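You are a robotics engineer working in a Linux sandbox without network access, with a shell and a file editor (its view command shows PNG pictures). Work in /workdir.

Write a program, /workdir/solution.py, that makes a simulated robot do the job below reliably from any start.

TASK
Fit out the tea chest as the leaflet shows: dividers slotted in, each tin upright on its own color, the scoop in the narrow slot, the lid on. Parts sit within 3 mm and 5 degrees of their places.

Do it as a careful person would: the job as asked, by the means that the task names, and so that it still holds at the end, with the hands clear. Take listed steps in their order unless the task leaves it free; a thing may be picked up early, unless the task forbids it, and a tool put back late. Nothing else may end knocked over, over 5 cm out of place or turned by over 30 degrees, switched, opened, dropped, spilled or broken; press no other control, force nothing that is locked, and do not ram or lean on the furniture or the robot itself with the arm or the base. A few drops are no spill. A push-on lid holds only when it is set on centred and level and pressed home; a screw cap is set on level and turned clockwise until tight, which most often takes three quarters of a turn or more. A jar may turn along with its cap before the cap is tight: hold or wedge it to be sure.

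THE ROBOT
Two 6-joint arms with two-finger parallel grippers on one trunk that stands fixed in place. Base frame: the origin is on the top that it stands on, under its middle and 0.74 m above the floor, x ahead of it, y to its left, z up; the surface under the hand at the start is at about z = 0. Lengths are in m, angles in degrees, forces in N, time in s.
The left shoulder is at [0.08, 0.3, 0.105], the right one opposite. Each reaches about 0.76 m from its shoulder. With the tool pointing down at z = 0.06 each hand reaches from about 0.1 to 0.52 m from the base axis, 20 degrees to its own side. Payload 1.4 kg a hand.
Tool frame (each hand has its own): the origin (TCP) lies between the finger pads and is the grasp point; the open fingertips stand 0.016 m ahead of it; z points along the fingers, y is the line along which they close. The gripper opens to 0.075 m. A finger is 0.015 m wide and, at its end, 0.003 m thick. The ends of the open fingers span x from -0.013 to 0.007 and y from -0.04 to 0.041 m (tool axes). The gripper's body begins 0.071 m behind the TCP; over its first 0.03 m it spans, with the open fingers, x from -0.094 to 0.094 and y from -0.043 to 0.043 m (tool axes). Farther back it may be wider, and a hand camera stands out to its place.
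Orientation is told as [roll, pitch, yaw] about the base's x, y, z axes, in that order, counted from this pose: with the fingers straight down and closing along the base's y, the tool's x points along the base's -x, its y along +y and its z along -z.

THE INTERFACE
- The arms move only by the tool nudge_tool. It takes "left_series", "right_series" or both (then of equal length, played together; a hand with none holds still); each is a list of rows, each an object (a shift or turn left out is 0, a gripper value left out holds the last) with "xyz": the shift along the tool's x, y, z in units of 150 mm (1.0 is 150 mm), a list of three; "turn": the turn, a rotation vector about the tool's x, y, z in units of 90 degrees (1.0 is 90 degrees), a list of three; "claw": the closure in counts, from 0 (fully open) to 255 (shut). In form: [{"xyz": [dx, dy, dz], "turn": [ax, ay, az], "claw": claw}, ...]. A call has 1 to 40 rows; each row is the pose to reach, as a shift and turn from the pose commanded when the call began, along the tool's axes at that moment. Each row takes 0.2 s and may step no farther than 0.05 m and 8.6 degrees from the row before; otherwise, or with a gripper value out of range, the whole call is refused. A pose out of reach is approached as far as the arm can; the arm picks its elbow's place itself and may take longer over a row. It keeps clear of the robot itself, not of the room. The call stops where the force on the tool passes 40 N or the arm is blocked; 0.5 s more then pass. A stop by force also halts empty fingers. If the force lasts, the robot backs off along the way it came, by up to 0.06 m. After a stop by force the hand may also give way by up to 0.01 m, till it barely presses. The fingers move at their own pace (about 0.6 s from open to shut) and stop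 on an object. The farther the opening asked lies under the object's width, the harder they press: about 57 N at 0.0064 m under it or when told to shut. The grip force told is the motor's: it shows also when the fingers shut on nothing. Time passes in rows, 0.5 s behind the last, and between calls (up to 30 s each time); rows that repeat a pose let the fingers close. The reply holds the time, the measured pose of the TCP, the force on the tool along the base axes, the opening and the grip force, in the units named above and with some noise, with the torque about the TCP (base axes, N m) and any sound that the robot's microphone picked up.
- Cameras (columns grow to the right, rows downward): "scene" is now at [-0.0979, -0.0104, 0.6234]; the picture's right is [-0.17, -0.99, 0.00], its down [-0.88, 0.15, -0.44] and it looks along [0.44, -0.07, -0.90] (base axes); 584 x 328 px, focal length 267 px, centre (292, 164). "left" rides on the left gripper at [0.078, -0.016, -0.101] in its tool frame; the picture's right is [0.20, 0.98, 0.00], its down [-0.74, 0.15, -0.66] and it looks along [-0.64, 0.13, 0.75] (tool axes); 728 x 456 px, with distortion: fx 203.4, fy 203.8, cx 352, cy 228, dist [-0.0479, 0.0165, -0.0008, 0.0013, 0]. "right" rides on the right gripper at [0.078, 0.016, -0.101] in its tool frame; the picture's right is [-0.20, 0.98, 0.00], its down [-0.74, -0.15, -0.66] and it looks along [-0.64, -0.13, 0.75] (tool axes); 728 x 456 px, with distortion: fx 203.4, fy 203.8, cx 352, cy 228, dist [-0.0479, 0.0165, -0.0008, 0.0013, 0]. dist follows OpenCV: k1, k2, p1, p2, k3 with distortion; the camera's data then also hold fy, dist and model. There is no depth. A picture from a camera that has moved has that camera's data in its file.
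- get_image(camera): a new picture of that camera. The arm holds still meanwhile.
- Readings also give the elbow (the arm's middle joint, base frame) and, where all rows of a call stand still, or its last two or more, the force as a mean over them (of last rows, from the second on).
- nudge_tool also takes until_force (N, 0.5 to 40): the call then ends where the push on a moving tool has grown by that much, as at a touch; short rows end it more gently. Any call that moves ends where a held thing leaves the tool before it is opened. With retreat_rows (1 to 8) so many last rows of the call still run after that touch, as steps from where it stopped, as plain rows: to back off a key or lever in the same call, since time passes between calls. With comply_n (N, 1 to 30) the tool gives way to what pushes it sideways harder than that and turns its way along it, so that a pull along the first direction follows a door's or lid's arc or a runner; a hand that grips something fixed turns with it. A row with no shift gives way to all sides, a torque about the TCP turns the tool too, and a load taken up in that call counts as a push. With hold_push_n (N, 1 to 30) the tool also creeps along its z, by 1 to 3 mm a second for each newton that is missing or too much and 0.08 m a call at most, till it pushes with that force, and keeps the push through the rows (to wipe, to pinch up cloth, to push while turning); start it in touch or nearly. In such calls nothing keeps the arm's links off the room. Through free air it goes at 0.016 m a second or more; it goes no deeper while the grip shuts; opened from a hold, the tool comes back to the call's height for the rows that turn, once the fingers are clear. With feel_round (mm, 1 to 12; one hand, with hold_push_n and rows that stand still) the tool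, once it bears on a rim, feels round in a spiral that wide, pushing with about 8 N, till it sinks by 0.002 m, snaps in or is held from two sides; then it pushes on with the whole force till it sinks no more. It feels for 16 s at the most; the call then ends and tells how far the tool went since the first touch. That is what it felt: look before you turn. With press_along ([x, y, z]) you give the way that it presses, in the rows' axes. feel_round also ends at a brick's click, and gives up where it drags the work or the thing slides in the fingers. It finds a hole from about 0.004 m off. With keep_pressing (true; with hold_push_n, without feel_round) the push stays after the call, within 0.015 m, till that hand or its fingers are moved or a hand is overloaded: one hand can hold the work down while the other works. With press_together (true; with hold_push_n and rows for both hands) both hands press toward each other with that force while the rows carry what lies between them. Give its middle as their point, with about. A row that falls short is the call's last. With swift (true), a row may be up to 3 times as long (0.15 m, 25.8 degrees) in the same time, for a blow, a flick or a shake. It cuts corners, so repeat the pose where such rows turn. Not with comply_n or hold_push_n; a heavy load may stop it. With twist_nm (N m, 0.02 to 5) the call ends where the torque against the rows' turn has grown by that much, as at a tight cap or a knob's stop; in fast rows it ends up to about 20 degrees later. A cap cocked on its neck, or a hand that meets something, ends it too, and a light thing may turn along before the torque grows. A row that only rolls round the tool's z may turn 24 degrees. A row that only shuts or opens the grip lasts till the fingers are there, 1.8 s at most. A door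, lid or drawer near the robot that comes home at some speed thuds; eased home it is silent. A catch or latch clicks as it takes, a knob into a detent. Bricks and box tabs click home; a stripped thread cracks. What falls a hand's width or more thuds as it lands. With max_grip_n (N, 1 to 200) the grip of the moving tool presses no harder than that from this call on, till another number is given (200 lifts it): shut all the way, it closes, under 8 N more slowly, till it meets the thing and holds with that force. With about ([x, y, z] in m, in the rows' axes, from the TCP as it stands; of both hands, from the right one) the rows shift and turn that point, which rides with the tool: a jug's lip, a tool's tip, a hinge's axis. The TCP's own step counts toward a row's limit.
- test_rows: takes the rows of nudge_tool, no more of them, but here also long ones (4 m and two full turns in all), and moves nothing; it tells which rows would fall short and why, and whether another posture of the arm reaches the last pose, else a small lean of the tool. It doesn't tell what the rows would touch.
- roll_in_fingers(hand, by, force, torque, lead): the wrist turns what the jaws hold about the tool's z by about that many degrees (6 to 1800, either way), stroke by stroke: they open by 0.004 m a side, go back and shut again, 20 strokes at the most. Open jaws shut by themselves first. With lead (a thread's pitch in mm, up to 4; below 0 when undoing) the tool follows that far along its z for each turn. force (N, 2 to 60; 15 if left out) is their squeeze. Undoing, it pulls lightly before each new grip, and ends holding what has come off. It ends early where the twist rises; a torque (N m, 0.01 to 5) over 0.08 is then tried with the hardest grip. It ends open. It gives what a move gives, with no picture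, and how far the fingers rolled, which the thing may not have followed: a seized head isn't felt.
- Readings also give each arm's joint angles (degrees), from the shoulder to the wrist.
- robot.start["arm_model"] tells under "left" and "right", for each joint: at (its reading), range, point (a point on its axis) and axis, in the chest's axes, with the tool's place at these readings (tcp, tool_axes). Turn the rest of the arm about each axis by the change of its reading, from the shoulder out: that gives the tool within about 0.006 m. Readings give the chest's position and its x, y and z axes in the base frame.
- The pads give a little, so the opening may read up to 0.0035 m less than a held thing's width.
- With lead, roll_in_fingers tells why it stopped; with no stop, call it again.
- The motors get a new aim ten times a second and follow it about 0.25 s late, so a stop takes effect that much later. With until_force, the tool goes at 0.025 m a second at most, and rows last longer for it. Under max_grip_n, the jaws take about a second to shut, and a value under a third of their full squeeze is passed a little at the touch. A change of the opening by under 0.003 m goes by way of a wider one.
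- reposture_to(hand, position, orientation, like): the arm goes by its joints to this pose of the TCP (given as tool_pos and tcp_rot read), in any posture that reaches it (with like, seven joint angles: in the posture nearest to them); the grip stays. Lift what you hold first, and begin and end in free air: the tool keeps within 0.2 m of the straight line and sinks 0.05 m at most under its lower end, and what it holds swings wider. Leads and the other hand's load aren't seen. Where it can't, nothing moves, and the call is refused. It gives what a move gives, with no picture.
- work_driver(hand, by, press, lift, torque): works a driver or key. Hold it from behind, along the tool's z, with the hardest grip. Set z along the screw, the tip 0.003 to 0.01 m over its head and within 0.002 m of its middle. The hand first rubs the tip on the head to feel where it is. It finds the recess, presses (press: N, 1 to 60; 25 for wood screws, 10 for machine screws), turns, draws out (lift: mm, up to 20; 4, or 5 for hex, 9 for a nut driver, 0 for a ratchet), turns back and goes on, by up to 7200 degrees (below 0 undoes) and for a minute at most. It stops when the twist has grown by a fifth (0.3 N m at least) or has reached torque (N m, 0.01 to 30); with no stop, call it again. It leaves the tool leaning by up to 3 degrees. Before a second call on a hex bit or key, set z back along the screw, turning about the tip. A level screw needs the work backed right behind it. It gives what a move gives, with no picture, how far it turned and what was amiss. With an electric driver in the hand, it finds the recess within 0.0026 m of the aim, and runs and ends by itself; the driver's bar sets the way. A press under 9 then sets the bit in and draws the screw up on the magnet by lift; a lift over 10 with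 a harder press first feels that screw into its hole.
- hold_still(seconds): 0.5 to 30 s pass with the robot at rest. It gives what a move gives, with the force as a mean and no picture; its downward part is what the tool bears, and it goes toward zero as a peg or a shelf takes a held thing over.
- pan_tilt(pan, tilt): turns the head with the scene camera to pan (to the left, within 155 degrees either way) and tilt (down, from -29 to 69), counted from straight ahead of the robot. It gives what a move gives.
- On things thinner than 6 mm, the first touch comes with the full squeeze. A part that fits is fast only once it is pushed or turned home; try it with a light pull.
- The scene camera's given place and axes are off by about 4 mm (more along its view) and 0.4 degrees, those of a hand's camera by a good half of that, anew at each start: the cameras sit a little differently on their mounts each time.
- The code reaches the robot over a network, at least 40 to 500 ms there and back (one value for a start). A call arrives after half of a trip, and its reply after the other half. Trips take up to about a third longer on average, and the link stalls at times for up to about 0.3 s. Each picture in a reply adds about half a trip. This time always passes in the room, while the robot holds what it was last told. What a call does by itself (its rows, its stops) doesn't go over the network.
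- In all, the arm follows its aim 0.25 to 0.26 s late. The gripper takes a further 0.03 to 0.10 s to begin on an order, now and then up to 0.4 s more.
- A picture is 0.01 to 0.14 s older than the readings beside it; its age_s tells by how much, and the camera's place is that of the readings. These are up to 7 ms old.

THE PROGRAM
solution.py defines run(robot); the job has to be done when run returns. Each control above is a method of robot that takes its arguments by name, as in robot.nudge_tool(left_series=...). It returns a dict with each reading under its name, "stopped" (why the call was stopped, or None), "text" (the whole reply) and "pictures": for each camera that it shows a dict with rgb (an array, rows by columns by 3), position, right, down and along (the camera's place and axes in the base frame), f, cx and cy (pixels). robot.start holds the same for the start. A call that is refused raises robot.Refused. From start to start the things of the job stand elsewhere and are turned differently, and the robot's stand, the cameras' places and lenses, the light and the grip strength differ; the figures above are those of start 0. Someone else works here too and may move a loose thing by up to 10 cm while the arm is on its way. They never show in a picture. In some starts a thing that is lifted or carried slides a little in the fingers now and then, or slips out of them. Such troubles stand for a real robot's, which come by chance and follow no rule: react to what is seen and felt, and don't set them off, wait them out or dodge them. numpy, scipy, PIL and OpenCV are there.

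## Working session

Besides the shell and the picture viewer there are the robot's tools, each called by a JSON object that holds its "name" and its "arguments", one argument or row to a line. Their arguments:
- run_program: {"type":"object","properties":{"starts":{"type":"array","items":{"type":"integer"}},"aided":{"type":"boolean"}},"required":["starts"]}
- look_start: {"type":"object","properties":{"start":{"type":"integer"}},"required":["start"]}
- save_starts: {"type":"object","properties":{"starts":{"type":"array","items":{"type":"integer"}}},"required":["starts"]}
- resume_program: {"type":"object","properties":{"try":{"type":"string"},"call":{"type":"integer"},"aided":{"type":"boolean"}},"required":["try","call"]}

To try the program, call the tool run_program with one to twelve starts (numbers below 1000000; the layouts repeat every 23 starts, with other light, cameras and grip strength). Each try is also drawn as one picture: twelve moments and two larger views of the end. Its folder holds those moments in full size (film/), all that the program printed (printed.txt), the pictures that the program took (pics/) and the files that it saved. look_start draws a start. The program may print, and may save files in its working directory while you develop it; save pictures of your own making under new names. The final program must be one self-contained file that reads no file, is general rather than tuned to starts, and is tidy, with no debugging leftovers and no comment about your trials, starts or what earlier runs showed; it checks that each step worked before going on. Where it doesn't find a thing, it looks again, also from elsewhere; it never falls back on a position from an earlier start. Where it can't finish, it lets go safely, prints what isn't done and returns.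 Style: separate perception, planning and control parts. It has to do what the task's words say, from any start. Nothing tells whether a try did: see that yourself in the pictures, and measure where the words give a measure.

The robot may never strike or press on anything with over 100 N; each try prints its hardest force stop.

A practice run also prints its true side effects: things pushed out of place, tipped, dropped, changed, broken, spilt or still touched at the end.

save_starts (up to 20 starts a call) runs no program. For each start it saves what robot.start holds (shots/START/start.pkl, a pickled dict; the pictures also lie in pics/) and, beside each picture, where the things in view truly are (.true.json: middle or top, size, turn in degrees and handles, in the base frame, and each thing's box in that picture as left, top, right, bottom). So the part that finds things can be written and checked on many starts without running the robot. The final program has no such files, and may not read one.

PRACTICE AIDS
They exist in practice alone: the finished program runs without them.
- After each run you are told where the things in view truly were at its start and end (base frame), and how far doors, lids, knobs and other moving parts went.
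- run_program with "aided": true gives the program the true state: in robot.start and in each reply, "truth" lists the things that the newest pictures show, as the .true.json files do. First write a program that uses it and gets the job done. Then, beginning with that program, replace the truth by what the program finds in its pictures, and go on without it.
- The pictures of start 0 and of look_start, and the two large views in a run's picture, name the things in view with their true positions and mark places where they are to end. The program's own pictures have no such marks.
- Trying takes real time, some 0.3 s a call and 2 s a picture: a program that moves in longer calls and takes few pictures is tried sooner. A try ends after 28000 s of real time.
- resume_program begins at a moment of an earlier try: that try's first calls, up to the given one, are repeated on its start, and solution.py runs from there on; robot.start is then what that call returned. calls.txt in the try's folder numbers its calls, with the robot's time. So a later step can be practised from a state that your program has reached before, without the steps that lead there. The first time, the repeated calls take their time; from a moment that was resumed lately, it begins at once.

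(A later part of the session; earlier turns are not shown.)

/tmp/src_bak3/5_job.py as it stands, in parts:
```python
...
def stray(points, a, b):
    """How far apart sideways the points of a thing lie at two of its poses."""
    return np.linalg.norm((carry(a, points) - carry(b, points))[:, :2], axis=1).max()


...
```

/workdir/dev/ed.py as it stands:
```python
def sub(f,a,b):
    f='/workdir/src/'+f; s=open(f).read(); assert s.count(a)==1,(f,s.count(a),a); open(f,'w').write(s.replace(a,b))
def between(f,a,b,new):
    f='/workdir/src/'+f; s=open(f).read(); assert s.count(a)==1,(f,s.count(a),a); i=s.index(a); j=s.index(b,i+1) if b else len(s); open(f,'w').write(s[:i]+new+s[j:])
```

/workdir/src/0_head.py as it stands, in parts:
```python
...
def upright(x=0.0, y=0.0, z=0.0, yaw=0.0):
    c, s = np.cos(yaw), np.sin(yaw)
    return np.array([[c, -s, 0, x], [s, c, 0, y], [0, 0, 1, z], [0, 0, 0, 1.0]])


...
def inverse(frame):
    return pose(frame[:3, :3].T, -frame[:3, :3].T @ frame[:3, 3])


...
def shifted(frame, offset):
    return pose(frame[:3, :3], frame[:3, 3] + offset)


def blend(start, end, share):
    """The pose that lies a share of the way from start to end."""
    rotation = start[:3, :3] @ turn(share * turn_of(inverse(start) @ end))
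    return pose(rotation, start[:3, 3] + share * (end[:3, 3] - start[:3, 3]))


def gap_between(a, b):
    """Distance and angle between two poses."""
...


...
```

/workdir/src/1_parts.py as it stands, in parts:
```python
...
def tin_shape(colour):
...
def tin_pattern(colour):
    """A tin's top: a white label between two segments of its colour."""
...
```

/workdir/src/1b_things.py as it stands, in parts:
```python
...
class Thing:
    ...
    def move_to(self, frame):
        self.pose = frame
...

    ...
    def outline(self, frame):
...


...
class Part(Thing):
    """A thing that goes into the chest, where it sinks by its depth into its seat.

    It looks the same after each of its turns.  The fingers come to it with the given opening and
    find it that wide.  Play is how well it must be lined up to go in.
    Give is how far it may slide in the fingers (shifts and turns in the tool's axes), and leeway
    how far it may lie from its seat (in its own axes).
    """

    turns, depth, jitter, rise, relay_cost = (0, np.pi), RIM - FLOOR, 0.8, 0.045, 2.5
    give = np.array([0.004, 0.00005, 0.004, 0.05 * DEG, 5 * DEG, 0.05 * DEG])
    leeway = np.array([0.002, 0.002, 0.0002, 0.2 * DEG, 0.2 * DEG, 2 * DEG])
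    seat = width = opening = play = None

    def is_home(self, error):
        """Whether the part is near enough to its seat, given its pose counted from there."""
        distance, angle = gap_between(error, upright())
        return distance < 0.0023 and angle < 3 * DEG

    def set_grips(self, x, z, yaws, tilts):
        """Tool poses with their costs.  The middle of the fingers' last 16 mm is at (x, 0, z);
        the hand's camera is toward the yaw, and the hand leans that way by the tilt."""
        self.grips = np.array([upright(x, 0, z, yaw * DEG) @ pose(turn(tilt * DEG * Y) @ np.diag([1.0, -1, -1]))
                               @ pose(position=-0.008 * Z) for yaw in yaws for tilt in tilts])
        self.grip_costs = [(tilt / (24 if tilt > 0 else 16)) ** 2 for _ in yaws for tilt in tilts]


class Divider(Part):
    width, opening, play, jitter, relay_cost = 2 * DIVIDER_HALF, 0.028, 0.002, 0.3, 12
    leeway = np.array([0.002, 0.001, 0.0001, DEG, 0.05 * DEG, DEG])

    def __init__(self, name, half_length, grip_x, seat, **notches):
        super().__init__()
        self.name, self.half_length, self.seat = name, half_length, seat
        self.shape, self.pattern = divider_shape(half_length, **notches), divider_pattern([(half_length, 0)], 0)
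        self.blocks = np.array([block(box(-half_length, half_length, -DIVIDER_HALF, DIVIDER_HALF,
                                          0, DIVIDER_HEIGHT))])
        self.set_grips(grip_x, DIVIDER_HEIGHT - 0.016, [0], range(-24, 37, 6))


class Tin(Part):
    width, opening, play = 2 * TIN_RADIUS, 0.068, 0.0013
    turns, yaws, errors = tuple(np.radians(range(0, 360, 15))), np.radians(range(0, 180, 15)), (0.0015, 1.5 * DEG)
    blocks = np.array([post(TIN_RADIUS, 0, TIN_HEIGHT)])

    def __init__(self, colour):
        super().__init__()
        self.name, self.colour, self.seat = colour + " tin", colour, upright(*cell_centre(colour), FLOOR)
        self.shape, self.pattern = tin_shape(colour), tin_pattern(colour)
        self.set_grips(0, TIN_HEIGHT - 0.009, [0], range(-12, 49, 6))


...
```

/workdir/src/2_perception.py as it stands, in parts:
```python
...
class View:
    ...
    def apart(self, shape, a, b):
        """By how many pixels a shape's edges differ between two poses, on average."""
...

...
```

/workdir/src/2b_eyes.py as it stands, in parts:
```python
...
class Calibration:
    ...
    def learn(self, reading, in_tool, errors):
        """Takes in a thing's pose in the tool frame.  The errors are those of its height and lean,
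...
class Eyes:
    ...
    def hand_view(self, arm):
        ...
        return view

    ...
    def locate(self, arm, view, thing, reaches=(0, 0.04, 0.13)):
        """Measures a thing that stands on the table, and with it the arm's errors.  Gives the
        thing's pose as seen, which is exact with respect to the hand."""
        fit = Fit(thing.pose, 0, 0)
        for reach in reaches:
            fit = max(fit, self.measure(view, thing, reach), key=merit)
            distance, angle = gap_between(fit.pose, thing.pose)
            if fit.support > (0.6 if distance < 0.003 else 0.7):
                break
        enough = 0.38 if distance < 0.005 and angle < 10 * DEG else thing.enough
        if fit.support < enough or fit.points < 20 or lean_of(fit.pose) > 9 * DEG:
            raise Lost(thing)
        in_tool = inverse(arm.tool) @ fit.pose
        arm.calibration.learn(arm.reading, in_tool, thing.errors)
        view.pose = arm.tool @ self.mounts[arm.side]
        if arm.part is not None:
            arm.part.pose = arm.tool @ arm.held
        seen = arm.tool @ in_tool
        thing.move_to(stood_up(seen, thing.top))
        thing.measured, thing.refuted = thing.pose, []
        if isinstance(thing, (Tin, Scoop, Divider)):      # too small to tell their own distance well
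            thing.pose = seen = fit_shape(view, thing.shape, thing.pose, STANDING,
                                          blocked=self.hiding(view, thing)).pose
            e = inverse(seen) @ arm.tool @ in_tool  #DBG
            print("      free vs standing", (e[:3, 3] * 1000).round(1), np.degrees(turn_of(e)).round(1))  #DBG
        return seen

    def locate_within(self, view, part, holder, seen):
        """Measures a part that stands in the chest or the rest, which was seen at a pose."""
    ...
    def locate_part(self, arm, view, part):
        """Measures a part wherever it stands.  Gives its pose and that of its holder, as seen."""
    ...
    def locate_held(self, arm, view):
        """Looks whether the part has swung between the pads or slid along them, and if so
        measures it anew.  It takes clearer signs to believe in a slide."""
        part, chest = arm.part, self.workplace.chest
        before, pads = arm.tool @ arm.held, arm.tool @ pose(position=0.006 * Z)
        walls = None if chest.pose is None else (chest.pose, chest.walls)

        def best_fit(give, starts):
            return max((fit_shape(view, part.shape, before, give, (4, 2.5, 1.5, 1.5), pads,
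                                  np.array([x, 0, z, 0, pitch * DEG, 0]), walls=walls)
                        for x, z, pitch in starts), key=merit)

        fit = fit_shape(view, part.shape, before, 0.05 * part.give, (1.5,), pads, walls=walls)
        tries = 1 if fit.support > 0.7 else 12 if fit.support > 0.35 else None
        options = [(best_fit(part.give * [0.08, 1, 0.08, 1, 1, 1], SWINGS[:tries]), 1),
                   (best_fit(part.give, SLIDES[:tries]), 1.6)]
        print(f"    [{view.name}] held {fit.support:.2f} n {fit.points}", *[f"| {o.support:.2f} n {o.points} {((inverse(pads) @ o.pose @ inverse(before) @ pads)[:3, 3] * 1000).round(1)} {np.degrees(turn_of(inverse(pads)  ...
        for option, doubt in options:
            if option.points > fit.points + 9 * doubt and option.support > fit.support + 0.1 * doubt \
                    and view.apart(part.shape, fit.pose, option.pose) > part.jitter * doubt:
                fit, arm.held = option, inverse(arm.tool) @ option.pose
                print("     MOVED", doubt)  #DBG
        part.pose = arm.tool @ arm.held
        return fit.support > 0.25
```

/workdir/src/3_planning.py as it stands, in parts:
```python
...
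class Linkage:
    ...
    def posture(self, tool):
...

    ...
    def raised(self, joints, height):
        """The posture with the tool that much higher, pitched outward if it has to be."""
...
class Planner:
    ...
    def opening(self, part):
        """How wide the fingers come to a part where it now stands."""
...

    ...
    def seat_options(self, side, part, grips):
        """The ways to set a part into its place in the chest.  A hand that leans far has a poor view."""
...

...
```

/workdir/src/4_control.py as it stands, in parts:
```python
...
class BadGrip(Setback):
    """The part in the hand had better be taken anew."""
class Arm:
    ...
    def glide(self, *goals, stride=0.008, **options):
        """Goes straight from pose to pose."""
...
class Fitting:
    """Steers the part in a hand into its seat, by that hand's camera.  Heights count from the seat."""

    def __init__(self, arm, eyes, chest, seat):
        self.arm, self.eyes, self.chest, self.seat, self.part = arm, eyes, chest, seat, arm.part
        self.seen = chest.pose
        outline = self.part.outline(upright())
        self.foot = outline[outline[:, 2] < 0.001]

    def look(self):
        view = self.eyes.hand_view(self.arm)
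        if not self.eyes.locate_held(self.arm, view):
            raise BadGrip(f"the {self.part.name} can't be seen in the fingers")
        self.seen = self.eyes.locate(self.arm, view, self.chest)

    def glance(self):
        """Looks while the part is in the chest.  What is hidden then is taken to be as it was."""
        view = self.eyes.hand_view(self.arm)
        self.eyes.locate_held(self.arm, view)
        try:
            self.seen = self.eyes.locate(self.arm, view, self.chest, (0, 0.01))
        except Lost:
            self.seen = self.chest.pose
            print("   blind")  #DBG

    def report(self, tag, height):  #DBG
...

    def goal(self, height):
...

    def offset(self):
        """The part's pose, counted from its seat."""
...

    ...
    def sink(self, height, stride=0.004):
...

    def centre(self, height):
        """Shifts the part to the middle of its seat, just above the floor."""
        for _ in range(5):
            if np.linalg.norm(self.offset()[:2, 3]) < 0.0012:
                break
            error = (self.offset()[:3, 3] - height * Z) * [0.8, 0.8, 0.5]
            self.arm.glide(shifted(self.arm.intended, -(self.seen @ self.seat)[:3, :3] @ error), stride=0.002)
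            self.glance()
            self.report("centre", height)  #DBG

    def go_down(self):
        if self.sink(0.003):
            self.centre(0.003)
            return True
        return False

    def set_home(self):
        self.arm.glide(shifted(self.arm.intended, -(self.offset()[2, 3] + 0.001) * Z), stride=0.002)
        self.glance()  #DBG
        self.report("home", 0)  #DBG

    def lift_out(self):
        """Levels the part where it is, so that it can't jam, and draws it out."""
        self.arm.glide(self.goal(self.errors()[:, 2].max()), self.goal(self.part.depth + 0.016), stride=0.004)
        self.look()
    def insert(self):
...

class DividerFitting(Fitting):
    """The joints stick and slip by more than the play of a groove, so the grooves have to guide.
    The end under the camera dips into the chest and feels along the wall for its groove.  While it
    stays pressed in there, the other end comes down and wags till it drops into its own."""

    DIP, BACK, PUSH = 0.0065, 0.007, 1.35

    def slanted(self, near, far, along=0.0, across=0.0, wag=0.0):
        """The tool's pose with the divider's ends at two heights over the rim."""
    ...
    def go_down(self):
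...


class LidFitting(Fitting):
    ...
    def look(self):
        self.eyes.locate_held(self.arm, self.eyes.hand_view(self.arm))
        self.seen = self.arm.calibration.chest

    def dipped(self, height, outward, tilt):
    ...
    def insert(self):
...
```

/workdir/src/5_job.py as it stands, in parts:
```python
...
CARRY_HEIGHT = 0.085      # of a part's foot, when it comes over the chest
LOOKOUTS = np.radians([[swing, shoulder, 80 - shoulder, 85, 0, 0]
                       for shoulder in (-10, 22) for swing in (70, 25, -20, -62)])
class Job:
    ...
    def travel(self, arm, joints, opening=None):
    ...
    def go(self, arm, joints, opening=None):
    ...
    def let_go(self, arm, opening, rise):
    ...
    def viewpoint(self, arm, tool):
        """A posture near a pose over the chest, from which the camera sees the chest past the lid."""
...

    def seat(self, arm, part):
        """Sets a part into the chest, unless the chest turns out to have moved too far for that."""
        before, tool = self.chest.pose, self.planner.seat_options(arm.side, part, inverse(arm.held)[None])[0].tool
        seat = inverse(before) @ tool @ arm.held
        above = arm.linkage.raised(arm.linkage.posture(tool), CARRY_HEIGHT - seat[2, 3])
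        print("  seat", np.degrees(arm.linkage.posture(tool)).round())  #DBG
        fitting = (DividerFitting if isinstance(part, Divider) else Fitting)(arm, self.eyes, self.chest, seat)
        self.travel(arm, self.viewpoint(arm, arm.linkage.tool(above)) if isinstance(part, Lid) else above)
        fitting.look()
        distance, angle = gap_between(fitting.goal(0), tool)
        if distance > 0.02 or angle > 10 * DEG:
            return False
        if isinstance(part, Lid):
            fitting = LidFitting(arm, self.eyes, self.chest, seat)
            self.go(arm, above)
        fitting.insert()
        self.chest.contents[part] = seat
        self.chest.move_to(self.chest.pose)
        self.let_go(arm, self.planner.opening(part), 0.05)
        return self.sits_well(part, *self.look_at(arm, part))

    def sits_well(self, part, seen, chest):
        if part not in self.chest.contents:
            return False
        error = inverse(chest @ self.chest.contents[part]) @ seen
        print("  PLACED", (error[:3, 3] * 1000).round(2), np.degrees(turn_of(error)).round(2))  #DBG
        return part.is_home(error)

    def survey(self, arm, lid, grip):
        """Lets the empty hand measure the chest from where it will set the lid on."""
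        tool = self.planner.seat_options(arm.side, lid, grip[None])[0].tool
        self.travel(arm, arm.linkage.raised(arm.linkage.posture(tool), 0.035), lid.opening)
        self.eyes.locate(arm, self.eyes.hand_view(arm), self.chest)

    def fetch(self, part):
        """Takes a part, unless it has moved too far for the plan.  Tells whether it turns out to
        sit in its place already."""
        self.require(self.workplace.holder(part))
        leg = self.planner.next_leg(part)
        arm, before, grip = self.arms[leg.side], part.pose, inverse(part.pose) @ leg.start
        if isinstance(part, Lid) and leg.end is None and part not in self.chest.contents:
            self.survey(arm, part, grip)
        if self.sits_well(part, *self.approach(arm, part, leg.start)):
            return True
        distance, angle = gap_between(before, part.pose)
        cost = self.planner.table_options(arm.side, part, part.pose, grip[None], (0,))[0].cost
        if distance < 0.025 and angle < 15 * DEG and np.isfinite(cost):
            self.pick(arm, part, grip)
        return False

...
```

```bash
cd /workdir/dev; cat > /tmp/e1.py <<'EOF'
from ed import *
sub('1b_things.py','''    Give is how far it may slide in the fingers (shifts and turns in the tool's axes), and leeway
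    how far it may lie from its seat (in its own axes).
    """

    turns, depth, jitter, rise, relay_cost = (0, np.pi), RIM - FLOOR, 0.8, 0.045, 2.5
''','''    Give is how far it may slide in the fingers (shifts and turns in the tool's axes), and trust
    the weight of each new look at it there.  Leeway is how far it may lie from its seat (in its
    own axes), and tolerance how far it is left lying.
    """

    turns, depth, rise, relay_cost = (0, np.pi), RIM - FLOOR, 0.045, 2.5
    jitter, trust, tolerance = 0.8, 0.0, 0.002
''')
sub('1b_things.py','''        return distance < 0.0023 and angle < 3 * DEG''','''        return distance < self.tolerance and angle < 3 * DEG''')
sub('1b_things.py','''    width, opening, play, jitter, relay_cost = 2 * DIVIDER_HALF, 0.028, 0.002, 0.3, 12
''','''    width, opening, play = 2 * DIVIDER_HALF, 0.028, 0.002
    jitter, tolerance, relay_cost = 0.3, 0.0025, 12
''')
sub('1b_things.py','''    width, opening, play = 2 * TIN_RADIUS, 0.068, 0.0013
''','''    width, opening, play, trust = 2 * TIN_RADIUS, 0.068, 0.0013, 0.6
''')
sub('1b_things.py','''        self.shape, self.pattern = tin_shape(colour), tin_pattern(colour)
''','''        self.shape, self.pattern = tin_shape(colour), tin_pattern(colour)
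        self.sure = {"black": 1.27, "yellow": 1.2}.get(colour, 1.1)
''')
between('2b_eyes.py','''        for option, doubt in options:
            if option.points''','''        part.pose = arm.tool @ arm.held
        return fit.support''','''        for option, doubt in options:
            if option.points > fit.points + 9 * doubt and option.support > fit.support + 0.1 * doubt \\
                    and view.apart(part.shape, fit.pose, option.pose) > part.jitter * doubt:
                fit, arm.held = option, inverse(arm.tool) @ option.pose
                print("     MOVED", doubt)  #DBG
        free = options[-1][0]
        if free.support > max(0.45, fit.support - 0.05):
            arm.held = blend(arm.held, inverse(arm.tool) @ free.pose, part.trust)
''')
sub('2b_eyes.py','''        arm.calibration.learn(arm.reading, in_tool, thing.errors)
''','''        sag = 5 if isinstance(arm.part, Lid) else 1      # a heavy load bends the arm for a while
        arm.calibration.learn(arm.reading, in_tool, sag * np.array(thing.errors))
''')
between('4_control.py','''    def look(self):
        view = self.eyes.hand_view(self.arm)
''','''    def glance(self):''','''    def check_grip(self):
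        view = self.eyes.hand_view(self.arm)
        if not self.eyes.locate_held(self.arm, view):
            raise BadGrip(f"the {self.part.name} can't be seen in the fingers")
        return view

    def look(self):
        self.seen = self.eyes.locate(self.arm, self.check_grip(), self.chest)

''')
between('4_control.py','''    def centre(self, height):''','''    def set_home(self):''','''    def go_down(self):
        """Lowers the part to just above the floor, and shifts it to the middle of its seat."""
        if not self.sink(self.HOVER):
            return False
        for _ in range(6):
            error = self.offset()[:3, 3] - self.HOVER * Z
            if np.linalg.norm(error[:2]) < 0.0012 and error[2] < 0.0012:
                break
            self.arm.glide(shifted(self.arm.intended, -0.7 * (self.seen @ self.seat)[:3, :3] @ error), stride=0.002)
            self.glance()
            self.report("centre", self.HOVER)  #DBG
        return True

''')
sub('4_control.py','''Heights count from the seat."""

''','''Heights count from the seat."""

    HOVER = 0.003

''')
sub('4_control.py','''class DividerFitting(Fitting):''','''class TinFitting(Fitting):
    """A last move down would take the tin off its middle again, so it is centred at the very floor."""

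    HOVER = 0.0012

    def set_home(self):
        self.report("home", 0)  #DBG
        pass


class DividerFitting(Fitting):''')
sub('4_control.py','''        self.eyes.locate_held(self.arm, self.eyes.hand_view(self.arm))
        self.seen = self.arm.calibration.chest
''','''        self.check_grip()
        self.seen = self.arm.calibration.chest
''')
between('5_job.py','''    def seat(self, arm, part):''','''    def sits_well(''','''    def check_chest(self, arm, above):
        """Looks past the lid whether the chest still stands where the empty hand measured it."""
        self.travel(arm, self.viewpoint(arm, arm.linkage.tool(above)))
        before = arm.calibration.chest
        self.eyes.locate(arm, self.eyes.hand_view(arm), self.chest)
        if stray(self.chest.outline(upright()), before, self.chest.pose) > 0.016:
            raise BadGrip("the chest has moved")

    def seat(self, arm, part):
        """Sets a part into the chest, unless the chest turns out to have moved too far for that."""
        tool = self.planner.seat_options(arm.side, part, inverse(arm.held)[None])[0].tool
        seat, joints = inverse(self.chest.pose) @ tool @ arm.held, arm.linkage.posture(tool)
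        above = arm.linkage.raised(joints, CARRY_HEIGHT - seat[2, 3])
        print("  seat", np.degrees(joints).round())  #DBG
        if isinstance(part, Lid):
            self.check_chest(arm, above)
        self.travel(arm, above)
        fitting = FITTINGS[type(part)](arm, self.eyes, self.chest, seat)
        fitting.look()
        distance, angle = gap_between(fitting.goal(0), tool)
        if distance > 0.02 or angle > 10 * DEG:
            return False
        fitting.insert()
        self.chest.contents[part] = seat
        self.chest.move_to(self.chest.pose)
        self.let_go(arm, self.planner.opening(part), 0.05)
        if isinstance(part, Lid):
            self.go(arm, arm.linkage.raised(joints, part.rise))
        view = self.eyes.hand_view(arm)
        seen, chest = self.eyes.locate_part(arm, view, part)
        for other in self.chest.contents if not isinstance(part, Lid) else ():  #DBG
            self.eyes.locate_within(view, other, self.chest, chest) if isinstance(other, Tin) and other is not part else None  #DBG
        return self.sits_well(part, seen, chest)

''')
between('5_job.py','''        tool = self.planner.seat_options(arm.side, lid, grip[None])[0].tool
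''','''    def fetch(''','''        cost, tool = self.planner.seat_options(arm.side, lid, grip[None])[0]
        if np.isfinite(cost):
            self.travel(arm, arm.linkage.raised(arm.linkage.posture(tool), lid.rise), lid.opening)
            self.eyes.locate(arm, self.eyes.hand_view(arm), self.chest)

''')
sub('5_job.py','''        if isinstance(part, Lid) and leg.end is None and part not in self.chest.contents:''','''        if isinstance(part, Lid) and part not in self.chest.contents:''')
sub('5_job.py','''LOOKOUTS = np''','''FITTINGS = {Divider: DividerFitting, Tin: TinFitting, Scoop: Fitting, Lid: LidFitting}
LOOKOUTS = np''')
EOF
python /tmp/e1.py && python -c "import lib; print('ok')"; grep -n "def centre\|self.centre" ../src/4_control.py; cat ../solution.py
```

```text
221:    def centre(self, height):
233:            self.centre(0.003)
import sys; sys.path.insert(0,'/workdir/dev')
import debug
def run(robot): debug.go(robot)Traceback (most recent call last):
  File "/tmp/e1.py", line 1, in <module>
    from ed import *
ModuleNotFoundError: No module named 'ed'
```

```bash
cd /workdir/dev; PYTHONPATH=/workdir/dev python /tmp/e1.py && python -c "import lib; print('ok')"; grep -n "def centre\|self.centre" ../src/4_control.py; sed -n '/^class Fitting/,/^class DividerFitting/p' ../src/4_control.py | grep -v DBG | tail -62
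```

```text
ok
        return carry(self.offset(), self.foot) - self.foot

    def has_sunk(self, height):
        self.glance()
        return self.errors()[:, 2].max() < height + 0.004

    def line_up(self, goal):
        """Comes to a pose over the mouth; goal gives that pose by what was seen last."""
        for _ in range(5):
            self.arm.close_in(goal())
            self.look()
            if stray(carry(self.arm.held, self.foot), self.arm.tool, goal()) < self.part.play:
                break

    def enter(self):
        self.line_up(lambda: self.goal(self.part.depth + 0.006))
        return self.sink(self.part.depth - 0.008, 0.002)

    def sink(self, height, stride=0.004):
        self.arm.glide(self.goal(height), stride=stride, until_force=20)
        return self.has_sunk(height)

    def go_down(self):
        """Lowers the part to just above the floor, and shifts it to the middle of its seat."""
        if not self.sink(self.HOVER):
            return False
        for _ in range(6):
            error = self.offset()[:3, 3] - self.HOVER * Z
            if np.linalg.norm(error[:2]) < 0.0012 and error[2] < 0.0012:
                break
            self.arm.glide(shifted(self.arm.intended, -0.7 * (self.seen @ self.seat)[:3, :3] @ error), stride=0.002)
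            self.glance()
        return True

    def set_home(self):
        self.arm.glide(shifted(self.arm.intended, -(self.offset()[2, 3] + 0.001) * Z), stride=0.002)

    def lift_out(self):
        """Levels the part where it is, so that it can't jam, and draws it out."""
        self.arm.glide(self.goal(self.errors()[:, 2].max()), self.goal(self.part.depth + 0.016), stride=0.004)
        self.look()

    def insert(self):
        self.arm.close_in(self.goal(self.part.depth + 0.022))
        self.look()
        for _ in range(5):
            if self.enter() and self.go_down():
                return self.set_home()
            self.lift_out()
        raise BadGrip(f"the {self.part.name} doesn't go in")


class TinFitting(Fitting):
    """A last move down would take the tin off its middle again, so it is centred at the very floor."""

    HOVER = 0.0012

    def set_home(self):
        pass


class DividerFitting(Fitting):
```

{"name": "run_program", "arguments": {
  "starts": [69,70,74,75],
  "aided": true
}}

```text
start 69: the program ran to its end; ended at 2559 s after 1011 calls; force stops 2, the hardest at 58 N; side effects: none; picture: runs/035_start69/film.png
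truly, at the start (base frame, m): tea chest middle [0.235, -0.176, 0.023], turned 91.0 degrees; long divider middle [0.226, -0.417, 0.027], turned -87.0 degrees; short divider middle [0.154, -0.421, 0.027], turned -87.0 degrees; red tea tin middle [0.317, -0.002, 0.03], turned -50.0 degrees; green tea tin middle [0.071, 0.092, 0.03], turned -37.0 degrees; blue tea tin middle [0.302, 0.17, 0.03], turned -17.0 degrees; yellow tea tin middle [0.427, 0.166, 0.03], turned 22.0 degrees; purple tea tin middle [0.067, -0.091, 0.03], turned 161.0 degrees; black tea tin middle [0.403, -0.082, 0.03], turned 121.0 degrees; tea scoop middle [0.215, 0.107, 0.009], turned 108.0 degrees; tea chest lid middle [0.37, -0.385, 0.032], turned -90.0 degrees; large tier middle [0.37, 0.37, 0.017], turned -90.0 degrees; small tier middle [0.205, 0.36, 0.017], turned -90.0 degrees; leaflet middle [0.569, -0.13, 0.133], turned -90.0 degrees; medium tier middle [0.39, 0.535, 0.017], turned -90.0 degrees; crown middle [0.225, 0.465, 0.011], turned -90.0 degrees
truly, at the end (base frame, m): tea chest middle [0.235, -0.174, 0.023], turned 91.0 degrees; long divider middle [0.213, -0.175, 0.027], turned 91.0 degrees; short divider middle [0.213, -0.203, 0.027], turned 1.0 degrees; short divider middle [0.213, -0.147, 0.027], turned 1.0 degrees; red tea tin middle [0.185, -0.232, 0.038], turned -139.0 degrees; green tea tin middle [0.183, -0.176, 0.038], turned 37.0 degrees; blue tea tin middle [0.181, -0.121, 0.038], turned -27.0 degrees; yellow tea tin middle [0.242, -0.231, 0.038], turned -111.0 degrees; purple tea tin middle [0.243, -0.173, 0.038], turned -53.0 degrees; black tea tin middle [0.239, -0.118, 0.038], turned 152.0 degrees; tea scoop middle [0.295, -0.174, 0.017], turned 91.0 degrees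; tea chest lid middle [0.231, -0.014, 0.065], turned -22.0 degrees

start 70: the program ran to its end; ended at 928 s after 454 calls; force stops 0; side effects: none; picture: runs/035_start70/film.png
truly, at the start (base frame, m): tea chest middle [0.378, 0.193, 0.023], turned -163.0 degrees; long divider middle [0.2, -0.03, 0.027], turned -83.0 degrees; short divider middle [0.164, -0.035, 0.027], turned -83.0 degrees; short divider middle [0.128, -0.039, 0.027], turned -83.0 degrees; red tea tin middle [0.193, 0.261, 0.03], turned -175.0 degrees; green tea tin middle [0.379, 0.578, 0.03], turned 77.0 degrees; blue tea tin middle [0.342, 0.44, 0.03], turned -100.0 degrees; yellow tea tin middle [0.599, 0.603, 0.03], turned -95.0 degrees; purple tea tin middle [0.218, 0.432, 0.03], turned -173.0 degrees; black tea tin middle [0.439, 0.371, 0.03], turned 112.0 degrees; tea scoop middle [0.134, 0.517, 0.009], turned 4.0 degrees; tea chest lid middle [0.491, -0.091, 0.032], turned -90.0 degrees; candelabra arm middle [0.349, -0.416, 0.051], turned 0.0 degrees; candelabra arm middle [0.349, -0.463, 0.051], turned 0.0 degrees; small tier middle [0.255, 0.71, 0.017], turned -90.0 degrees; candelabra arm middle [0.349, -0.51, 0.051], turned 0.0 degrees
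truly, at the end (base frame, m): tea chest middle [0.381, 0.191, 0.023], turned -161.0 degrees; long divider middle [0.388, 0.171, 0.027], turned 19.0 degrees; short divider middle [0.414, 0.18, 0.027], turned -71.0 degrees; short divider middle [0.361, 0.162, 0.027], turned -71.0 degrees; red tea tin middle [0.193, 0.261, 0.03], turned -175.0 degrees; green tea tin middle [0.379, 0.578, 0.03], turned 77.0 degrees; blue tea tin middle [0.346, 0.124, 0.038], turned -173.0 degrees; yellow tea tin middle [0.599, 0.603, 0.03], turned -95.0 degrees; purple tea tin middle [0.218, 0.432, 0.03], turned -173.0 degrees; black tea tin middle [0.439, 0.371, 0.03], turned 112.0 degrees; tea scoop middle [0.134, 0.517, 0.009], turned 4.0 degrees; tea chest lid middle [0.491, -0.091, 0.032], turned -90.0 degrees

start 74: the program ran to its end; ended at 1425 s after 523 calls; force stops 1, the hardest at 48 N; side effects: none; picture: runs/035_start74/film.png
truly, at the start (base frame, m): tea chest middle [0.275, 0.008, 0.023], turned 172.0 degrees; long divider middle [0.246, -0.233, 0.027], turned -98.0 degrees; short divider middle [0.21, -0.228, 0.027], turned -98.0 degrees; short divider middle [0.175, -0.223, 0.027], turned -98.0 degrees; red tea tin middle [0.404, 0.284, 0.03], turned 77.0 degrees; green tea tin middle [0.496, 0.354, 0.03], turned 1.0 degrees; blue tea tin middle [0.437, -0.026, 0.03], turned 153.0 degrees; yellow tea tin middle [0.527, 0.282, 0.03], turned -6.0 degrees; purple tea tin middle [0.356, 0.181, 0.03], turned -25.0 degrees; black tea tin middle [0.158, 0.183, 0.03], turned 100.0 degrees; tea scoop middle [0.25, 0.207, 0.009], turned -71.0 degrees; tea chest lid middle [0.406, -0.251, 0.032], turned -89.0 degrees; divider rest middle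 [0.21, -0.228, 0.01], turned -98.0 degrees; large tier middle [0.42, 0.52, 0.017], turned -90.0 degrees; small tier middle [0.255, 0.51, 0.017], turned -90.0 degrees; candelabra arm middle [0.349, -0.616, 0.051], turned 0.0 degrees
truly, at the end (base frame, m): tea chest middle [0.274, 0.008, 0.023], turned 172.0 degrees; long divider middle [0.271, -0.014, 0.027], turned 172.0 degrees; short divider middle [0.299, -0.018, 0.027], turned -98.0 degrees; short divider middle [0.243, -0.01, 0.027], turned -98.0 degrees; red tea tin middle [0.324, -0.049, 0.038], turned 23.0 degrees; green tea tin middle [0.266, -0.041, 0.038], turned -53.0 degrees; blue tea tin middle [0.21, -0.035, 0.038], turned 158.0 degrees; yellow tea tin middle [0.329, 0.006, 0.038], turned -89.0 degrees; purple tea tin middle [0.275, 0.015, 0.038], turned 24.0 degrees; black tea tin middle [0.219, 0.023, 0.038], turned 19.0 degrees; tea scoop middle [0.282, 0.066, 0.017], turned 172.0 degrees; tea chest lid middle [0.371, -0.077, 0.065], turned -29.0 degrees

start 75: the program ran to its end; ended at 2748 s after 944 calls; force stops 3, the hardest at 56 N; side effects: tc lid is still touched; picture: runs/035_start75/film.png
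truly, at the start (base frame, m): tea chest middle [0.296, -0.174, 0.023], turned -100.0 degrees; long divider middle [0.284, -0.458, 0.027], turned -54.0 degrees; short divider middle [0.254, -0.479, 0.027], turned -54.0 degrees; short divider middle [0.225, -0.5, 0.027], turned -54.0 degrees; red tea tin middle [0.356, 0.025, 0.03], turned -106.0 degrees; green tea tin middle [0.513, 0.118, 0.03], turned -136.0 degrees; blue tea tin middle [0.103, -0.078, 0.03], turned 104.0 degrees; yellow tea tin middle [0.423, 0.124, 0.03], turned 57.0 degrees; purple tea tin middle [0.443, -0.041, 0.03], turned -94.0 degrees; black tea tin middle [0.256, 0.009, 0.03], turned -23.0 degrees; tea scoop middle [0.073, 0.105, 0.009], turned 26.0 degrees; tea chest lid middle [0.485, -0.531, 0.032], turned -35.0 degrees; large tier middle [0.42, 0.32, 0.017], turned -90.0 degrees; small tier middle [0.255, 0.31, 0.017], turned -90.0 degrees; crown middle [0.275, 0.415, 0.011], turned -90.0 degrees; medium tier middle [0.44, 0.485, 0.017], turned -90.0 degrees
truly, at the end (base frame, m): tea chest middle [0.297, -0.173, 0.023], turned -100.0 degrees; long divider middle [0.318, -0.177, 0.027], turned 80.0 degrees; short divider middle [0.323, -0.149, 0.027], turned -10.0 degrees; short divider middle [0.313, -0.205, 0.027], turned -10.0 degrees; red tea tin middle [0.356, -0.126, 0.038], turned -117.0 degrees; green tea tin middle [0.344, -0.182, 0.038], turned 141.0 degrees; blue tea tin middle [0.336, -0.238, 0.038], turned -118.0 degrees; yellow tea tin middle [0.299, -0.117, 0.038], turned 18.0 degrees; purple tea tin middle [0.289, -0.171, 0.038], turned 2.0 degrees; black tea tin middle [0.28, -0.228, 0.038], turned -107.0 degrees; tea scoop middle [0.24, -0.163, 0.017], turned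 -100.0 degrees; tea chest lid middle [0.184, -0.068, 0.055], turned 58.0 degrees; small tier middle [0.255, 0.31, 0.017], turned -90.0 degrees; divider rest middle [0.255, -0.479, 0.01], turned -55.0 degrees; leaflet middle [0.618, -0.15, 0.133], turned -89.0 degrees
```

```bash
cd /workdir; for s in 69 70 74 75; do echo "#### $s"; grep "==\|SETBACK\|Stopped\|relay\|PLACED\|find\|Trace\|Error\|real\|!!\|While" runs/035_start$s/trace.txt | cut -c1-150 | uniq -c | head -58; done
```

```text
#### 69
      1   find 006 {'che': np.float64(1.7), 'lid': np.float64(1.76), 'div': np.float64(1.61), 'blu': np.float64(1.28), 'gre': np.float64(1.33), 'red': np.floa
      1 == long divider
      1   PLACED [-1.17  0.12  0.  ] [ 0.1  -0.   -0.21]
      1 == first short divider
      1   PLACED [-0.47 -0.08  0.03] [-0.12 -0.    0.03]
      1 == second short divider
      1   PLACED [-0.45 -0.13  0.03] [-0.   -0.   -0.02]
      1 == blue tin
      1   PLACED [ 1.83  0.21 -0.02] [-0.   -0.06  0.07]
      1 == green tin
      1   PLACED [ 1.07 -0.03  0.01] [-0.01  0.02 -0.  ]
      1 == red tin
      1   PLACED [-0.29 -0.29 -0.22] [ 0.09 -0.11  0.17]
      1 == black tin
      1   PLACED [ 0.44  1.1  -0.21] [ 0.03 -0.1   0.2 ]
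      1 == purple tin
      1   PLACED [-0.21 -2.69 -0.07] [ 0.13 -0.01  0.04]
      1   PLACED [-0.19 -2.66 -0.08] [ 0.15 -0.04  0.03]
      1   PLACED [-0.15 -2.82 -0.1 ] [ 0.17 -0.02  0.07]
      1   PLACED [-0.13 -2.81 -0.09] [ 0.17 -0.03  0.02]
      1   PLACED [-0.49 -2.92 -0.08] [ 0.14 -0.02  0.06]
      1   PLACED [-0.46 -2.84 -0.11] [ 0.17 -0.05  0.  ]
      1   PLACED [-0.29 -2.29 -0.1 ] [ 0.14 -0.04  0.06]
      1   PLACED [-0.34 -2.33 -0.1 ] [ 0.14 -0.02  0.08]
      1   PLACED [-1.4  -2.08 -0.1 ] [ 0.14 -0.05  0.01]
      1   PLACED [-1.4  -2.08 -0.07] [ 0.15 -0.04  0.  ]
      1   PLACED [-1.34 -3.42 -0.08] [ 0.16 -0.02  0.05]
      1   PLACED [-0.98 -3.33 -0.09] [ 0.08  0.1  -0.01]
      1   PLACED [ 2.31  0.46 -0.08] [-0.03  0.14 -0.03]
      1   PLACED [ 2.34  0.37 -0.07] [-0.04  0.14 -0.01]
      1   PLACED [ 2.72 -0.28 -0.08] [-0.03  0.17 -0.01]
      1   PLACED [ 2.49 -0.05 -0.09] [-0.09  0.04 -0.03]
      1   PLACED [ 0.29  1.77 -0.08] [-0.11  0.02 -0.  ]
      1 == yellow tin
      1   plan yellow tin 1 relay 3.68
      1   plan yellow tin 1 relay 3.61
      1   PLACED [ 0.15 -0.17 -0.19] [-0.19  0.11 -0.02]
      1 == scoop
      1   plan scoop -1 relay 5.25
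      1   plan scoop -1 relay 7.79
      1   PLACED [-0.02 -1.07 -0.06] [-0.07 -0.03  0.08]
      1 == lid
      1   SETBACK the chest isn't where it was
      1   find 539 {'che': np.float64(1.43)}
      1   SETBACK the chest isn't where it was
      1   find 550 {'che': np.float64(1.23)}
      1   SETBACK the chest isn't where it was
      1   find 561 {'che': np.float64(1.01)}
      1   find 567 {'che': np.float64(1.01)}
      1   find 569 {'che': np.float64(1.01)}
      1   find 571 {'che': np.float64(1.01)}
      1   find 573 {'che': np.float64(1.01)}
      1   find 575 {'che': np.float64(1.01)}
      1   find 577 {'che': np.float64(1.01)}
      1   find 579 {'che': np.float64(1.01)}
      1   find 581 {'che': np.float64(1.01)}
      1   SETBACK the chest isn't where it was
      1   find 590 {'che': np.float64(1.0)}
#### 70
      1   find 006 {'che': np.float64(1.53), 'lid': np.float64(1.68), 'div': np.float64(1.27), 'blu': np.float64(1.25), 'gre': np.float64(1.39), 'red': np.flo
      1   find 012 {}
      1 == long divider
      1   PLACED [-0.42  0.12 -0.03] [0.14 0.   0.07]
      1 == first short divider
      1   PLACED [-0.74 -0.29  0.04] [-0.28 -0.    0.07]
      1 == second short divider
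      1   PLACED [-0.72  0.01  0.03] [-0.05 -0.    0.1 ]
      1 == blue tin
      1   PLACED [ 2.33 -2.03 -0.09] [0.05 0.05 0.03]
      1   PLACED [ 2.45 -2.1  -0.04] [0.02 0.06 0.03]
      1   PLACED [ 3.25 -1.7   0.  ] [0.04 0.08 0.04]
      1   PLACED [ 3.25 -1.85 -0.01] [0.03 0.05 0.02]
      1   PLACED [ 2.31 -2.01 -0.07] [0.05 0.06 0.03]
      1   PLACED [ 2.28 -1.69 -0.08] [0.03 0.07 0.04]
      1   PLACED [ 2.28 -1.94 -0.06] [0.04 0.06 0.02]
      1   PLACED [ 2.27 -1.61 -0.05] [0.02 0.05 0.05]
      1   PLACED [ 1.29 -1.67 -0.05] [0.01 0.05 0.01]
      1   PLACED [ 1.29 -1.62 -0.08] [ 0.02  0.06 -0.01]
      1   PLACED [ 2.27 -1.92 -0.08] [0.05 0.06 0.02]
      1   PLACED [ 2.39 -1.5  -0.01] [0.01 0.02 0.05]
      1   PLACED [ 2.05 -1.66 -0.07] [0.04 0.05 0.  ]
      1   PLACED [ 2.09 -1.49 -0.08] [0.03 0.05 0.  ]
      1   PLACED [ 2.51 -1.7  -0.11] [ 0.03  0.07 -0.  ]
      1   PLACED [ 2.53 -1.43 -0.04] [ 0.02  0.06 -0.03]
      1   PLACED [ 2.41 -1.76 -0.07] [0.04 0.06 0.02]
      1   PLACED [ 2.43 -1.37 -0.09] [ 0.03  0.09 -0.02]
      1   PLACED [ 2.63 -2.1  -0.07] [ 0.04  0.06 -0.  ]
      1 Stopped, as the blue tin doesn't sit in its place. Not in place: blue tin, green tin, red tin, black tin, purple tin, yellow tin, scoop, lid.
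      1 real time 797
#### 74
      1   find 006 {'che': np.float64(1.72), 'lid': np.float64(1.76), 'div': np.float64(1.62), 'blu': np.float64(1.43), 'gre': np.float64(1.48), 'red': np.flo
      1 == long divider
      1   PLACED [-0.16  0.38 -0.02] [ 0.14 -0.   -0.12]
      1 == first short divider
      1   PLACED [0.21 0.04 0.03] [ 0.04  0.   -0.19]
      1 == second short divider
      1   PLACED [-0.09 -0.12  0.02] [ 0.   -0.   -0.04]
      1 == blue tin
      1   PLACED [ 0.53  0.72 -0.21] [ 0.1  -0.15  0.04]
      1 == green tin
      1   PLACED [-0.86 -0.38 -0.08] [0.   0.08 0.  ]
      1 == red tin
      1   PLACED [ 0.43  1.05 -0.27] [ 0.11  0.07 -0.05]
      1 == black tin
      1   PLACED [ 0.82 -0.04 -0.21] [-0.02 -0.05  0.27]
      1 == purple tin
      1   PLACED [-0.18 -0.5  -0.08] [ 0.06 -0.09 -0.04]
      1 == yellow tin
      1   PLACED [ 0.24  0.28 -0.27] [-0.1   0.08  0.07]
      1 == scoop
      1   plan scoop 1 relay 5.38
      1   plan scoop 1 relay 5.34
      1   PLACED [-0.02  0.45 -0.09] [-0.04  0.05 -0.4 ]
      1 == lid
      1   SETBACK the chest isn't where it was
      1   find 288 {'che': np.float64(1.43)}
      1   SETBACK the chest isn't where it was
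      1   find 299 {'che': np.float64(1.24)}
      1   SETBACK the chest isn't where it was
      1   find 320 {'che': np.float64(1.45)}
      1   SETBACK the chest isn't where it was
      1   find 331 {'che': np.float64(1.24)}
      1   SETBACK the chest isn't where it was
      1   find 342 {'che': np.float64(1.01)}
      1   find 348 {'che': np.float64(1.01)}
      1   find 350 {'che': np.float64(1.01)}
      1   find 352 {'che': np.float64(1.01)}
      1   find 354 {'che': np.float64(1.01)}
      1   find 356 {'che': np.float64(1.01)}
      1   find 358 {'che': np.float64(1.01)}
      1   find 360 {'che': np.float64(1.01)}
      1   find 362 {'che': np.float64(1.01)}
      1   SETBACK the chest isn't where it was
      1   find 371 {'che': np.float64(0.83)}
      1   find 377 {'che': np.float64(0.83)}
      1   find 379 {'che': np.float64(0.83)}
      1   find 381 {'che': np.float64(0.88)}
      1   find 383 {'che': np.float64(0.88)}
      1   find 385 {'che': np.float64(0.88)}
      1   find 387 {'che': np.float64(0.88)}
      1   find 389 {'che': np.float64(0.88)}
      1   find 391 {'che': np.float64(0.88)}
      1   SETBACK the chest isn't where it was
      1   find 400 {'che': np.float64(0.81)}
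      1   find 406 {'che': np.float64(0.81)}
      1   find 408 {'che': np.float64(0.81)}
      1   find 410 {'che': np.float64(0.83)}
      1   find 412 {'che': np.float64(0.83)}
#### 75
      1   find 006 {'che': np.float64(1.7), 'lid': np.float64(1.71), 'div': np.float64(1.81), 'blu': np.float64(1.24), 'gre': np.float64(1.42), 'red': np.floa
      1 == long divider
      1   PLACED [-0.99 -0.21  0.03] [-0.03  0.   -0.08]
      1 == first short divider
      1   PLACED [-0.13  0.17  0.02] [ 0.2  -0.    0.03]
      1 == second short divider
      1   PLACED [-0.43 -0.01  0.04] [ 0.07 -0.    0.13]
      1 == blue tin
      1   PLACED [ 1.68 -2.23  0.14] [-0.02 -0.04  0.02]
      1   PLACED [ 1.73 -2.32 -0.1 ] [-0.06  0.08  0.  ]
      1   PLACED [-0.04 -0.46  0.13] [ 0.06 -0.02 -0.03]
      1 == green tin
      1   plan green tin 1 relay 5.35
      1   plan green tin 1 relay 4.61
      1   PLACED [-1.14 -1.08 -0.14] [-0.07 -0.    0.  ]
      1 == red tin
      1   PLACED [ 0.14 -0.45 -0.22] [0.09 0.05 0.05]
      1 == black tin
      1   PLACED [-0.28  0.24 -0.18] [ 0.1   0.07 -0.13]
      1 == purple tin
      1   PLACED [ 0.8  -1.13 -0.01] [ 0.12  0.01 -0.02]
      1 == yellow tin
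      1   SETBACK the chest isn't where it was
      1   find 293 {'che': np.float64(1.41)}
      1   PLACED [ 0.25  2.04 -0.1 ] [ 0.07 -0.01  0.04]
      1   SETBACK the chest isn't where it was
      1   find 326 {'che': np.float64(1.43)}
      1   SETBACK the chest isn't where it was
      1   find 339 {'che': np.float64(1.25)}
      1   SETBACK the chest isn't where it was
      1   find 352 {'che': np.float64(1.07)}
      1   SETBACK the chest isn't where it was
      1   find 365 {'che': np.float64(0.87)}
      1   find 371 {'che': np.float64(0.87)}
      1   find 373 {'che': np.float64(0.87)}
      1   find 375 {'che': np.float64(0.87)}
      1   find 377 {'che': np.float64(0.87)}
      1   find 381 {'che': np.float64(0.87)}
      1   find 383 {'che': np.float64(0.87)}
      1   find 385 {'che': np.float64(0.87)}
      1   find 387 {'che': np.float64(0.99)}
      1   find 391 {'che': np.float64(0.99)}
      1   find 393 {'che': np.float64(0.99)}
      1   find 395 {'che': np.float64(0.99)}
      1   find 397 {'che': np.float64(0.99)}
      1   find 401 {'che': np.float64(0.99)}
      1   find 403 {'che': np.float64(0.99)}
      1   find 405 {'che': np.float64(0.99)}
      1   find 407 {'che': np.float64(0.99)}
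      1   PLACED [-0.22  2.64 -0.05] [-0.06 -0.    0.08]
      1   PLACED [-0.72  0.04 -0.08] [-0.16 -0.08 -0.08]
      1 == scoop
      1   plan scoop 1 relay 6.9
      1   plan scoop 1 relay 6.56
      1   plan scoop 1 relay 5.98
      1   PLACED [-0.28  1.82 -0.1 ] [ 0.06  0.05 -0.77]
      1 == lid
      1   SETBACK the chest isn't where it was
```

```bash
cd /workdir; for s in 69 74 75; do echo "#### $s"; sed -n '/== lid/,$p' runs/035_start$s/trace.txt | cut -c1-130 | head -14; done; echo; sed -n '/== yellow/,$p' runs/035_start75/trace.txt | cut -c1-130 | grep -B8 -m2 SETBACK; grep -h "chest r0 " runs/035_start75/trace.txt | awk '{print $1,$5,$7}' | tr '\n' ' ' | cut -c1-2500
```

```text
#### 69
== lid
  plan lid -1  0.15
    [525] chest r0 sup 0.71 n 481 d [-0.4 -0.8 -0.3] [-0.  -0.2  0. ]
    [527] lid r0 sup 0.22 n 58 d [  3.6   1.5 -10.6] [-3.8 -0.4  0.4]
    [527] lid r0.04 sup 0.88 n 270 d [-12.4 -12.2   0.2] [ 0.2  0.6 -2.1]
    [529] lid r0 sup 0.94 n 265 d [-0.6  0.5 -0.5] [ 0.3  0.5 -0. ]
    [532] lid r0 sup 0.93 n 253 d [-0.9  0.1 -0.1] [ 0.1  0.3 -0.2]
  width 0.0229 held vs plan [-0.4 -0.2  0.1] [0.1 0.  0.2] [-15.  16. 100.  57.  -2. -14.]
  plan lid -1  0.03
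  seat [ 31.  -9. 118.  65.   4.  30.]
  viewpoints [176, 176, 176] 23
    [535] chest r0 sup 0.38 n 250 d [3.9 1.3 1.1] [-0.  -1.3 -0. ]
    [535] chest r0.04 sup 0.38 n 249 d [3.9 1.3 1.2] [-0.  -1.3 -0. ]
    [535] chest r0.13 sup 0.38 n 249 d [3.9 1.3 1.2] [-0.  -1.3 -0. ]
#### 74
== lid
  plan lid -1  0.48
    [284] chest r0 sup 0.27 n 131 d [1.5 4.3 1.3] [ 2.9 -0.6 -0.1]
    [284] chest r0.04 sup 0.44 n 147 d [18.9  6.8  1.5] [-1.3  0.5 -1.2]
    [284] chest r0.13 sup 0.44 n 147 d [18.9  6.8  1.5] [-1.3  0.5 -1.2]
  SETBACK the chest isn't where it was
  find 288 {'che': np.float64(1.43)}
  plan lid -1  0.48
    [295] chest r0 sup 0.32 n 157 d [2.8 5.5 3.5] [ 3.7 -1.4  1.5]
    [295] chest r0.04 sup 0.55 n 179 d [12.5  6.6  1.4] [-1.5  0.4 -0.4]
    [295] chest r0.13 sup 0.55 n 179 d [12.5  6.6  1.4] [-1.5  0.4 -0.4]
  SETBACK the chest isn't where it was
  find 299 {'che': np.float64(1.24)}
  plan lid -1  0.47
#### 75
== lid
  plan lid -1  0.6
    [479] chest r0 sup 0.88 n 406 d [ 0.5  1.8 -1.2] [ 0.2 -0.2 -0. ]
    [481] lid r0 sup 0.28 n 63 d [ 3.  -1.5 -6.3] [0.8 0.2 0.9]
    [481] lid r0.04 sup 0.95 n 250 d [ 6.1 10.6 -3.2] [ 0.8 -0.2  0.9]
    [483] lid r0 sup 0.93 n 240 d [ 1.2  0.9 -1.2] [0.7 0.  0. ]
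    [486] lid r0 sup 0.91 n 233 d [ 0.3  1.3 -0.5] [ 0.7  0.2 -0. ]
  width 0.0228 held vs plan [1.4 0.3 0.7] [ 0.5  0.2 -0.1] [-30.  40.  63.  60.   1.   5.]
  plan lid -1  0.16
  seat [ 29.  -7. 115.  62. -13. -50.]
  viewpoints [148, 152, 176] 25
    [489] chest r0 sup 0.25 n 132 d [ 1.  -2.8 -2.8] [-4.4 -0.5  0.6]
    [489] chest r0.04 sup 0.39 n 137 d [-18.4 -15.9 -13.9] [-3.  -1.2  1.6]
    [489] chest r0.13 sup 0.39 n 137 d [-18.4 -15.9 -13.9] [-3.  -1.2  1.6]

      free vs standing [-0.4  0.6  0.2] [0.3 0.3 0.1]
  width 0.0454 held vs plan [-0.4  0.6  0.6] [ 0.1 -0.2  0. ] [-24.  27.  86.  49.  -2.  -7.]
  plan yellow tin 1  2.18
  seat [-61.  40.  63.  63.  11.  37.]
    [289] held 0.62 n 55 | 0.71 n 64 [ 0.3 -0.  -0.2] [ 0.   0.7 -0. ] | 0.71 n 65 [ 0.5 -0.  -0.5] [ 0.   0.6 -0. ]
    [289] chest r0 sup 0.28 n 132 d [-6.1 -2.2 -0.6] [ 0.1  4.1 -0.5]
    [289] chest r0.04 sup 0.50 n 301 d [-4.9 41.5  5.7] [ 0.1 -0.9 -0.5]
    [289] chest r0.13 sup 0.50 n 302 d [-4.9 41.5  5.7] [ 0.1 -0.9 -0.5]
  SETBACK the chest isn't where it was
--
    [315] red tin within sup 0.52 n 29 [ 0.12  0.06 -0.04] [ 0. -0. -0.]
    [315] black tin within sup 0.89 n 54 [-0.45  0.56 -0.09] [ 0.1 -0.1  0. ]
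    [315] purple tin within sup 0.80 n 47 [ 1.11 -1.37 -0.06] [-0. -0.  0.]
  PLACED [ 0.25  2.04 -0.1 ] [ 0.07 -0.01  0.04]
  plan yellow tin -1  2.04
    [320] chest r0 sup 0.29 n 117 d [1.2 1.2 1.8] [ 3.7 -0.5  1. ]
    [320] chest r0.04 sup 0.44 n 239 d [  5.3 -40.   -1.1] [-0.1  0.2  1. ]
    [320] chest r0.13 sup 0.44 n 239 d [  5.3 -40.   -1.1] [-0.1  0.2  1. ]
  SETBACK the chest isn't where it was
[020] 0.20 225 [022] 0.90 879 [024] 0.96 876 [026] 0.93 840 [028] 0.88 755 [030] 0.88 717 [032] 0.90 697 [034] 0.90 686 [037] 0.84 1069 [047] 0.76 893 [049] 0.77 891 [051] 0.77 928 [053] 0.82 905 [055] 0.81 851 [057] 0.82 822 [059] 0.83 801 [061] 0.82 788 [064] 0.74 1080 [074] 0.71 1004 [076] 0.68 966 [078] 0.68 984 [080] 0.75 993 [082] 0.72 920 [084] 0.71 894 [086] 0.72 864 [088] 0.74 858 [091] 0.69 1171 [101] 0.73 1099 [103] 0.68 1059 [105] 0.71 1024 [107] 0.70 971 [109] 0.72 843 [111] 0.71 827 [113] 0.69 803 [115] 0.69 813 [117] 0.72 813 [120] 0.68 957 [122] 0.70 965 [124] 0.73 945 [127] 0.75 900 [130] 0.69 1085 [132] 0.69 1038 [134] 0.70 1001 [136] 0.69 937 [138] 0.68 802 [141] 0.70 980 [173] 0.52 600 [175] 0.77 849 [177] 0.76 821 [179] 0.75 796 [181] 0.74 646 [183] 0.75 665 [185] 0.76 669 [187] 0.74 629 [189] 0.76 650 [192] 0.77 793 [202] 0.69 712 [204] 0.70 668 [206] 0.68 661 [208] 0.65 602 [210] 0.69 521 [212] 0.72 523 [214] 0.71 514 [216] 0.70 501 [218] 0.71 515 [220] 0.67 497 [222] 0.67 501 [225] 0.71 618 [235] 0.72 704 [237] 0.74 700 [239] 0.78 643 [241] 0.77 649 [243] 0.89 580 [246] 0.73 677 [256] 0.51 383 [258] 0.77 487 [260] 0.77 447 [262] 0.77 408 [264] 0.76 318 [266] 0.75 318 [268] 0.75 317 [270] 0.74 324 [272] 0.85 333 [275] 0.80 515 [289] 0.28 132 [300] 0.24 134 [302] 0.70 371 [304] 0.69 368 [306] 0.69 349 [308] 0.67 331 [310] 0.68 316 [312] 0.69 315 [315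] 0.70 353 [320] 0.29 117 [333] 0.31 213 [346] 0.33 243 [359] 0.34 250 [409] 0.39 231 [411] 0.70 464 [414] 0.74 398 [417] 0.79 578 [419] 0.66 527 [421] 0.69 495 [423] 0.72 465 [425] 0.68 352 [428] 0.70 512 [464] 0.89 274 [466] 0.91 287 [468] 0.86 277 [470] 0.83 271 [472] 0.83 224 [474] 0.81 206 [477] 0.87 306 [479] 0.88 406 [489] 0.25 132 [500] 0.21 103 [511] 0.21 104 [522] 0.22 105 [551] 0.08 34 [580] 0.20 96 [609] 0.12 42 [638] 0.11 31 [667] 0.04 18 [696] 0.06 30 [725] 0.10 28 [802] 0.14 39 [855] 0.03 12 
```

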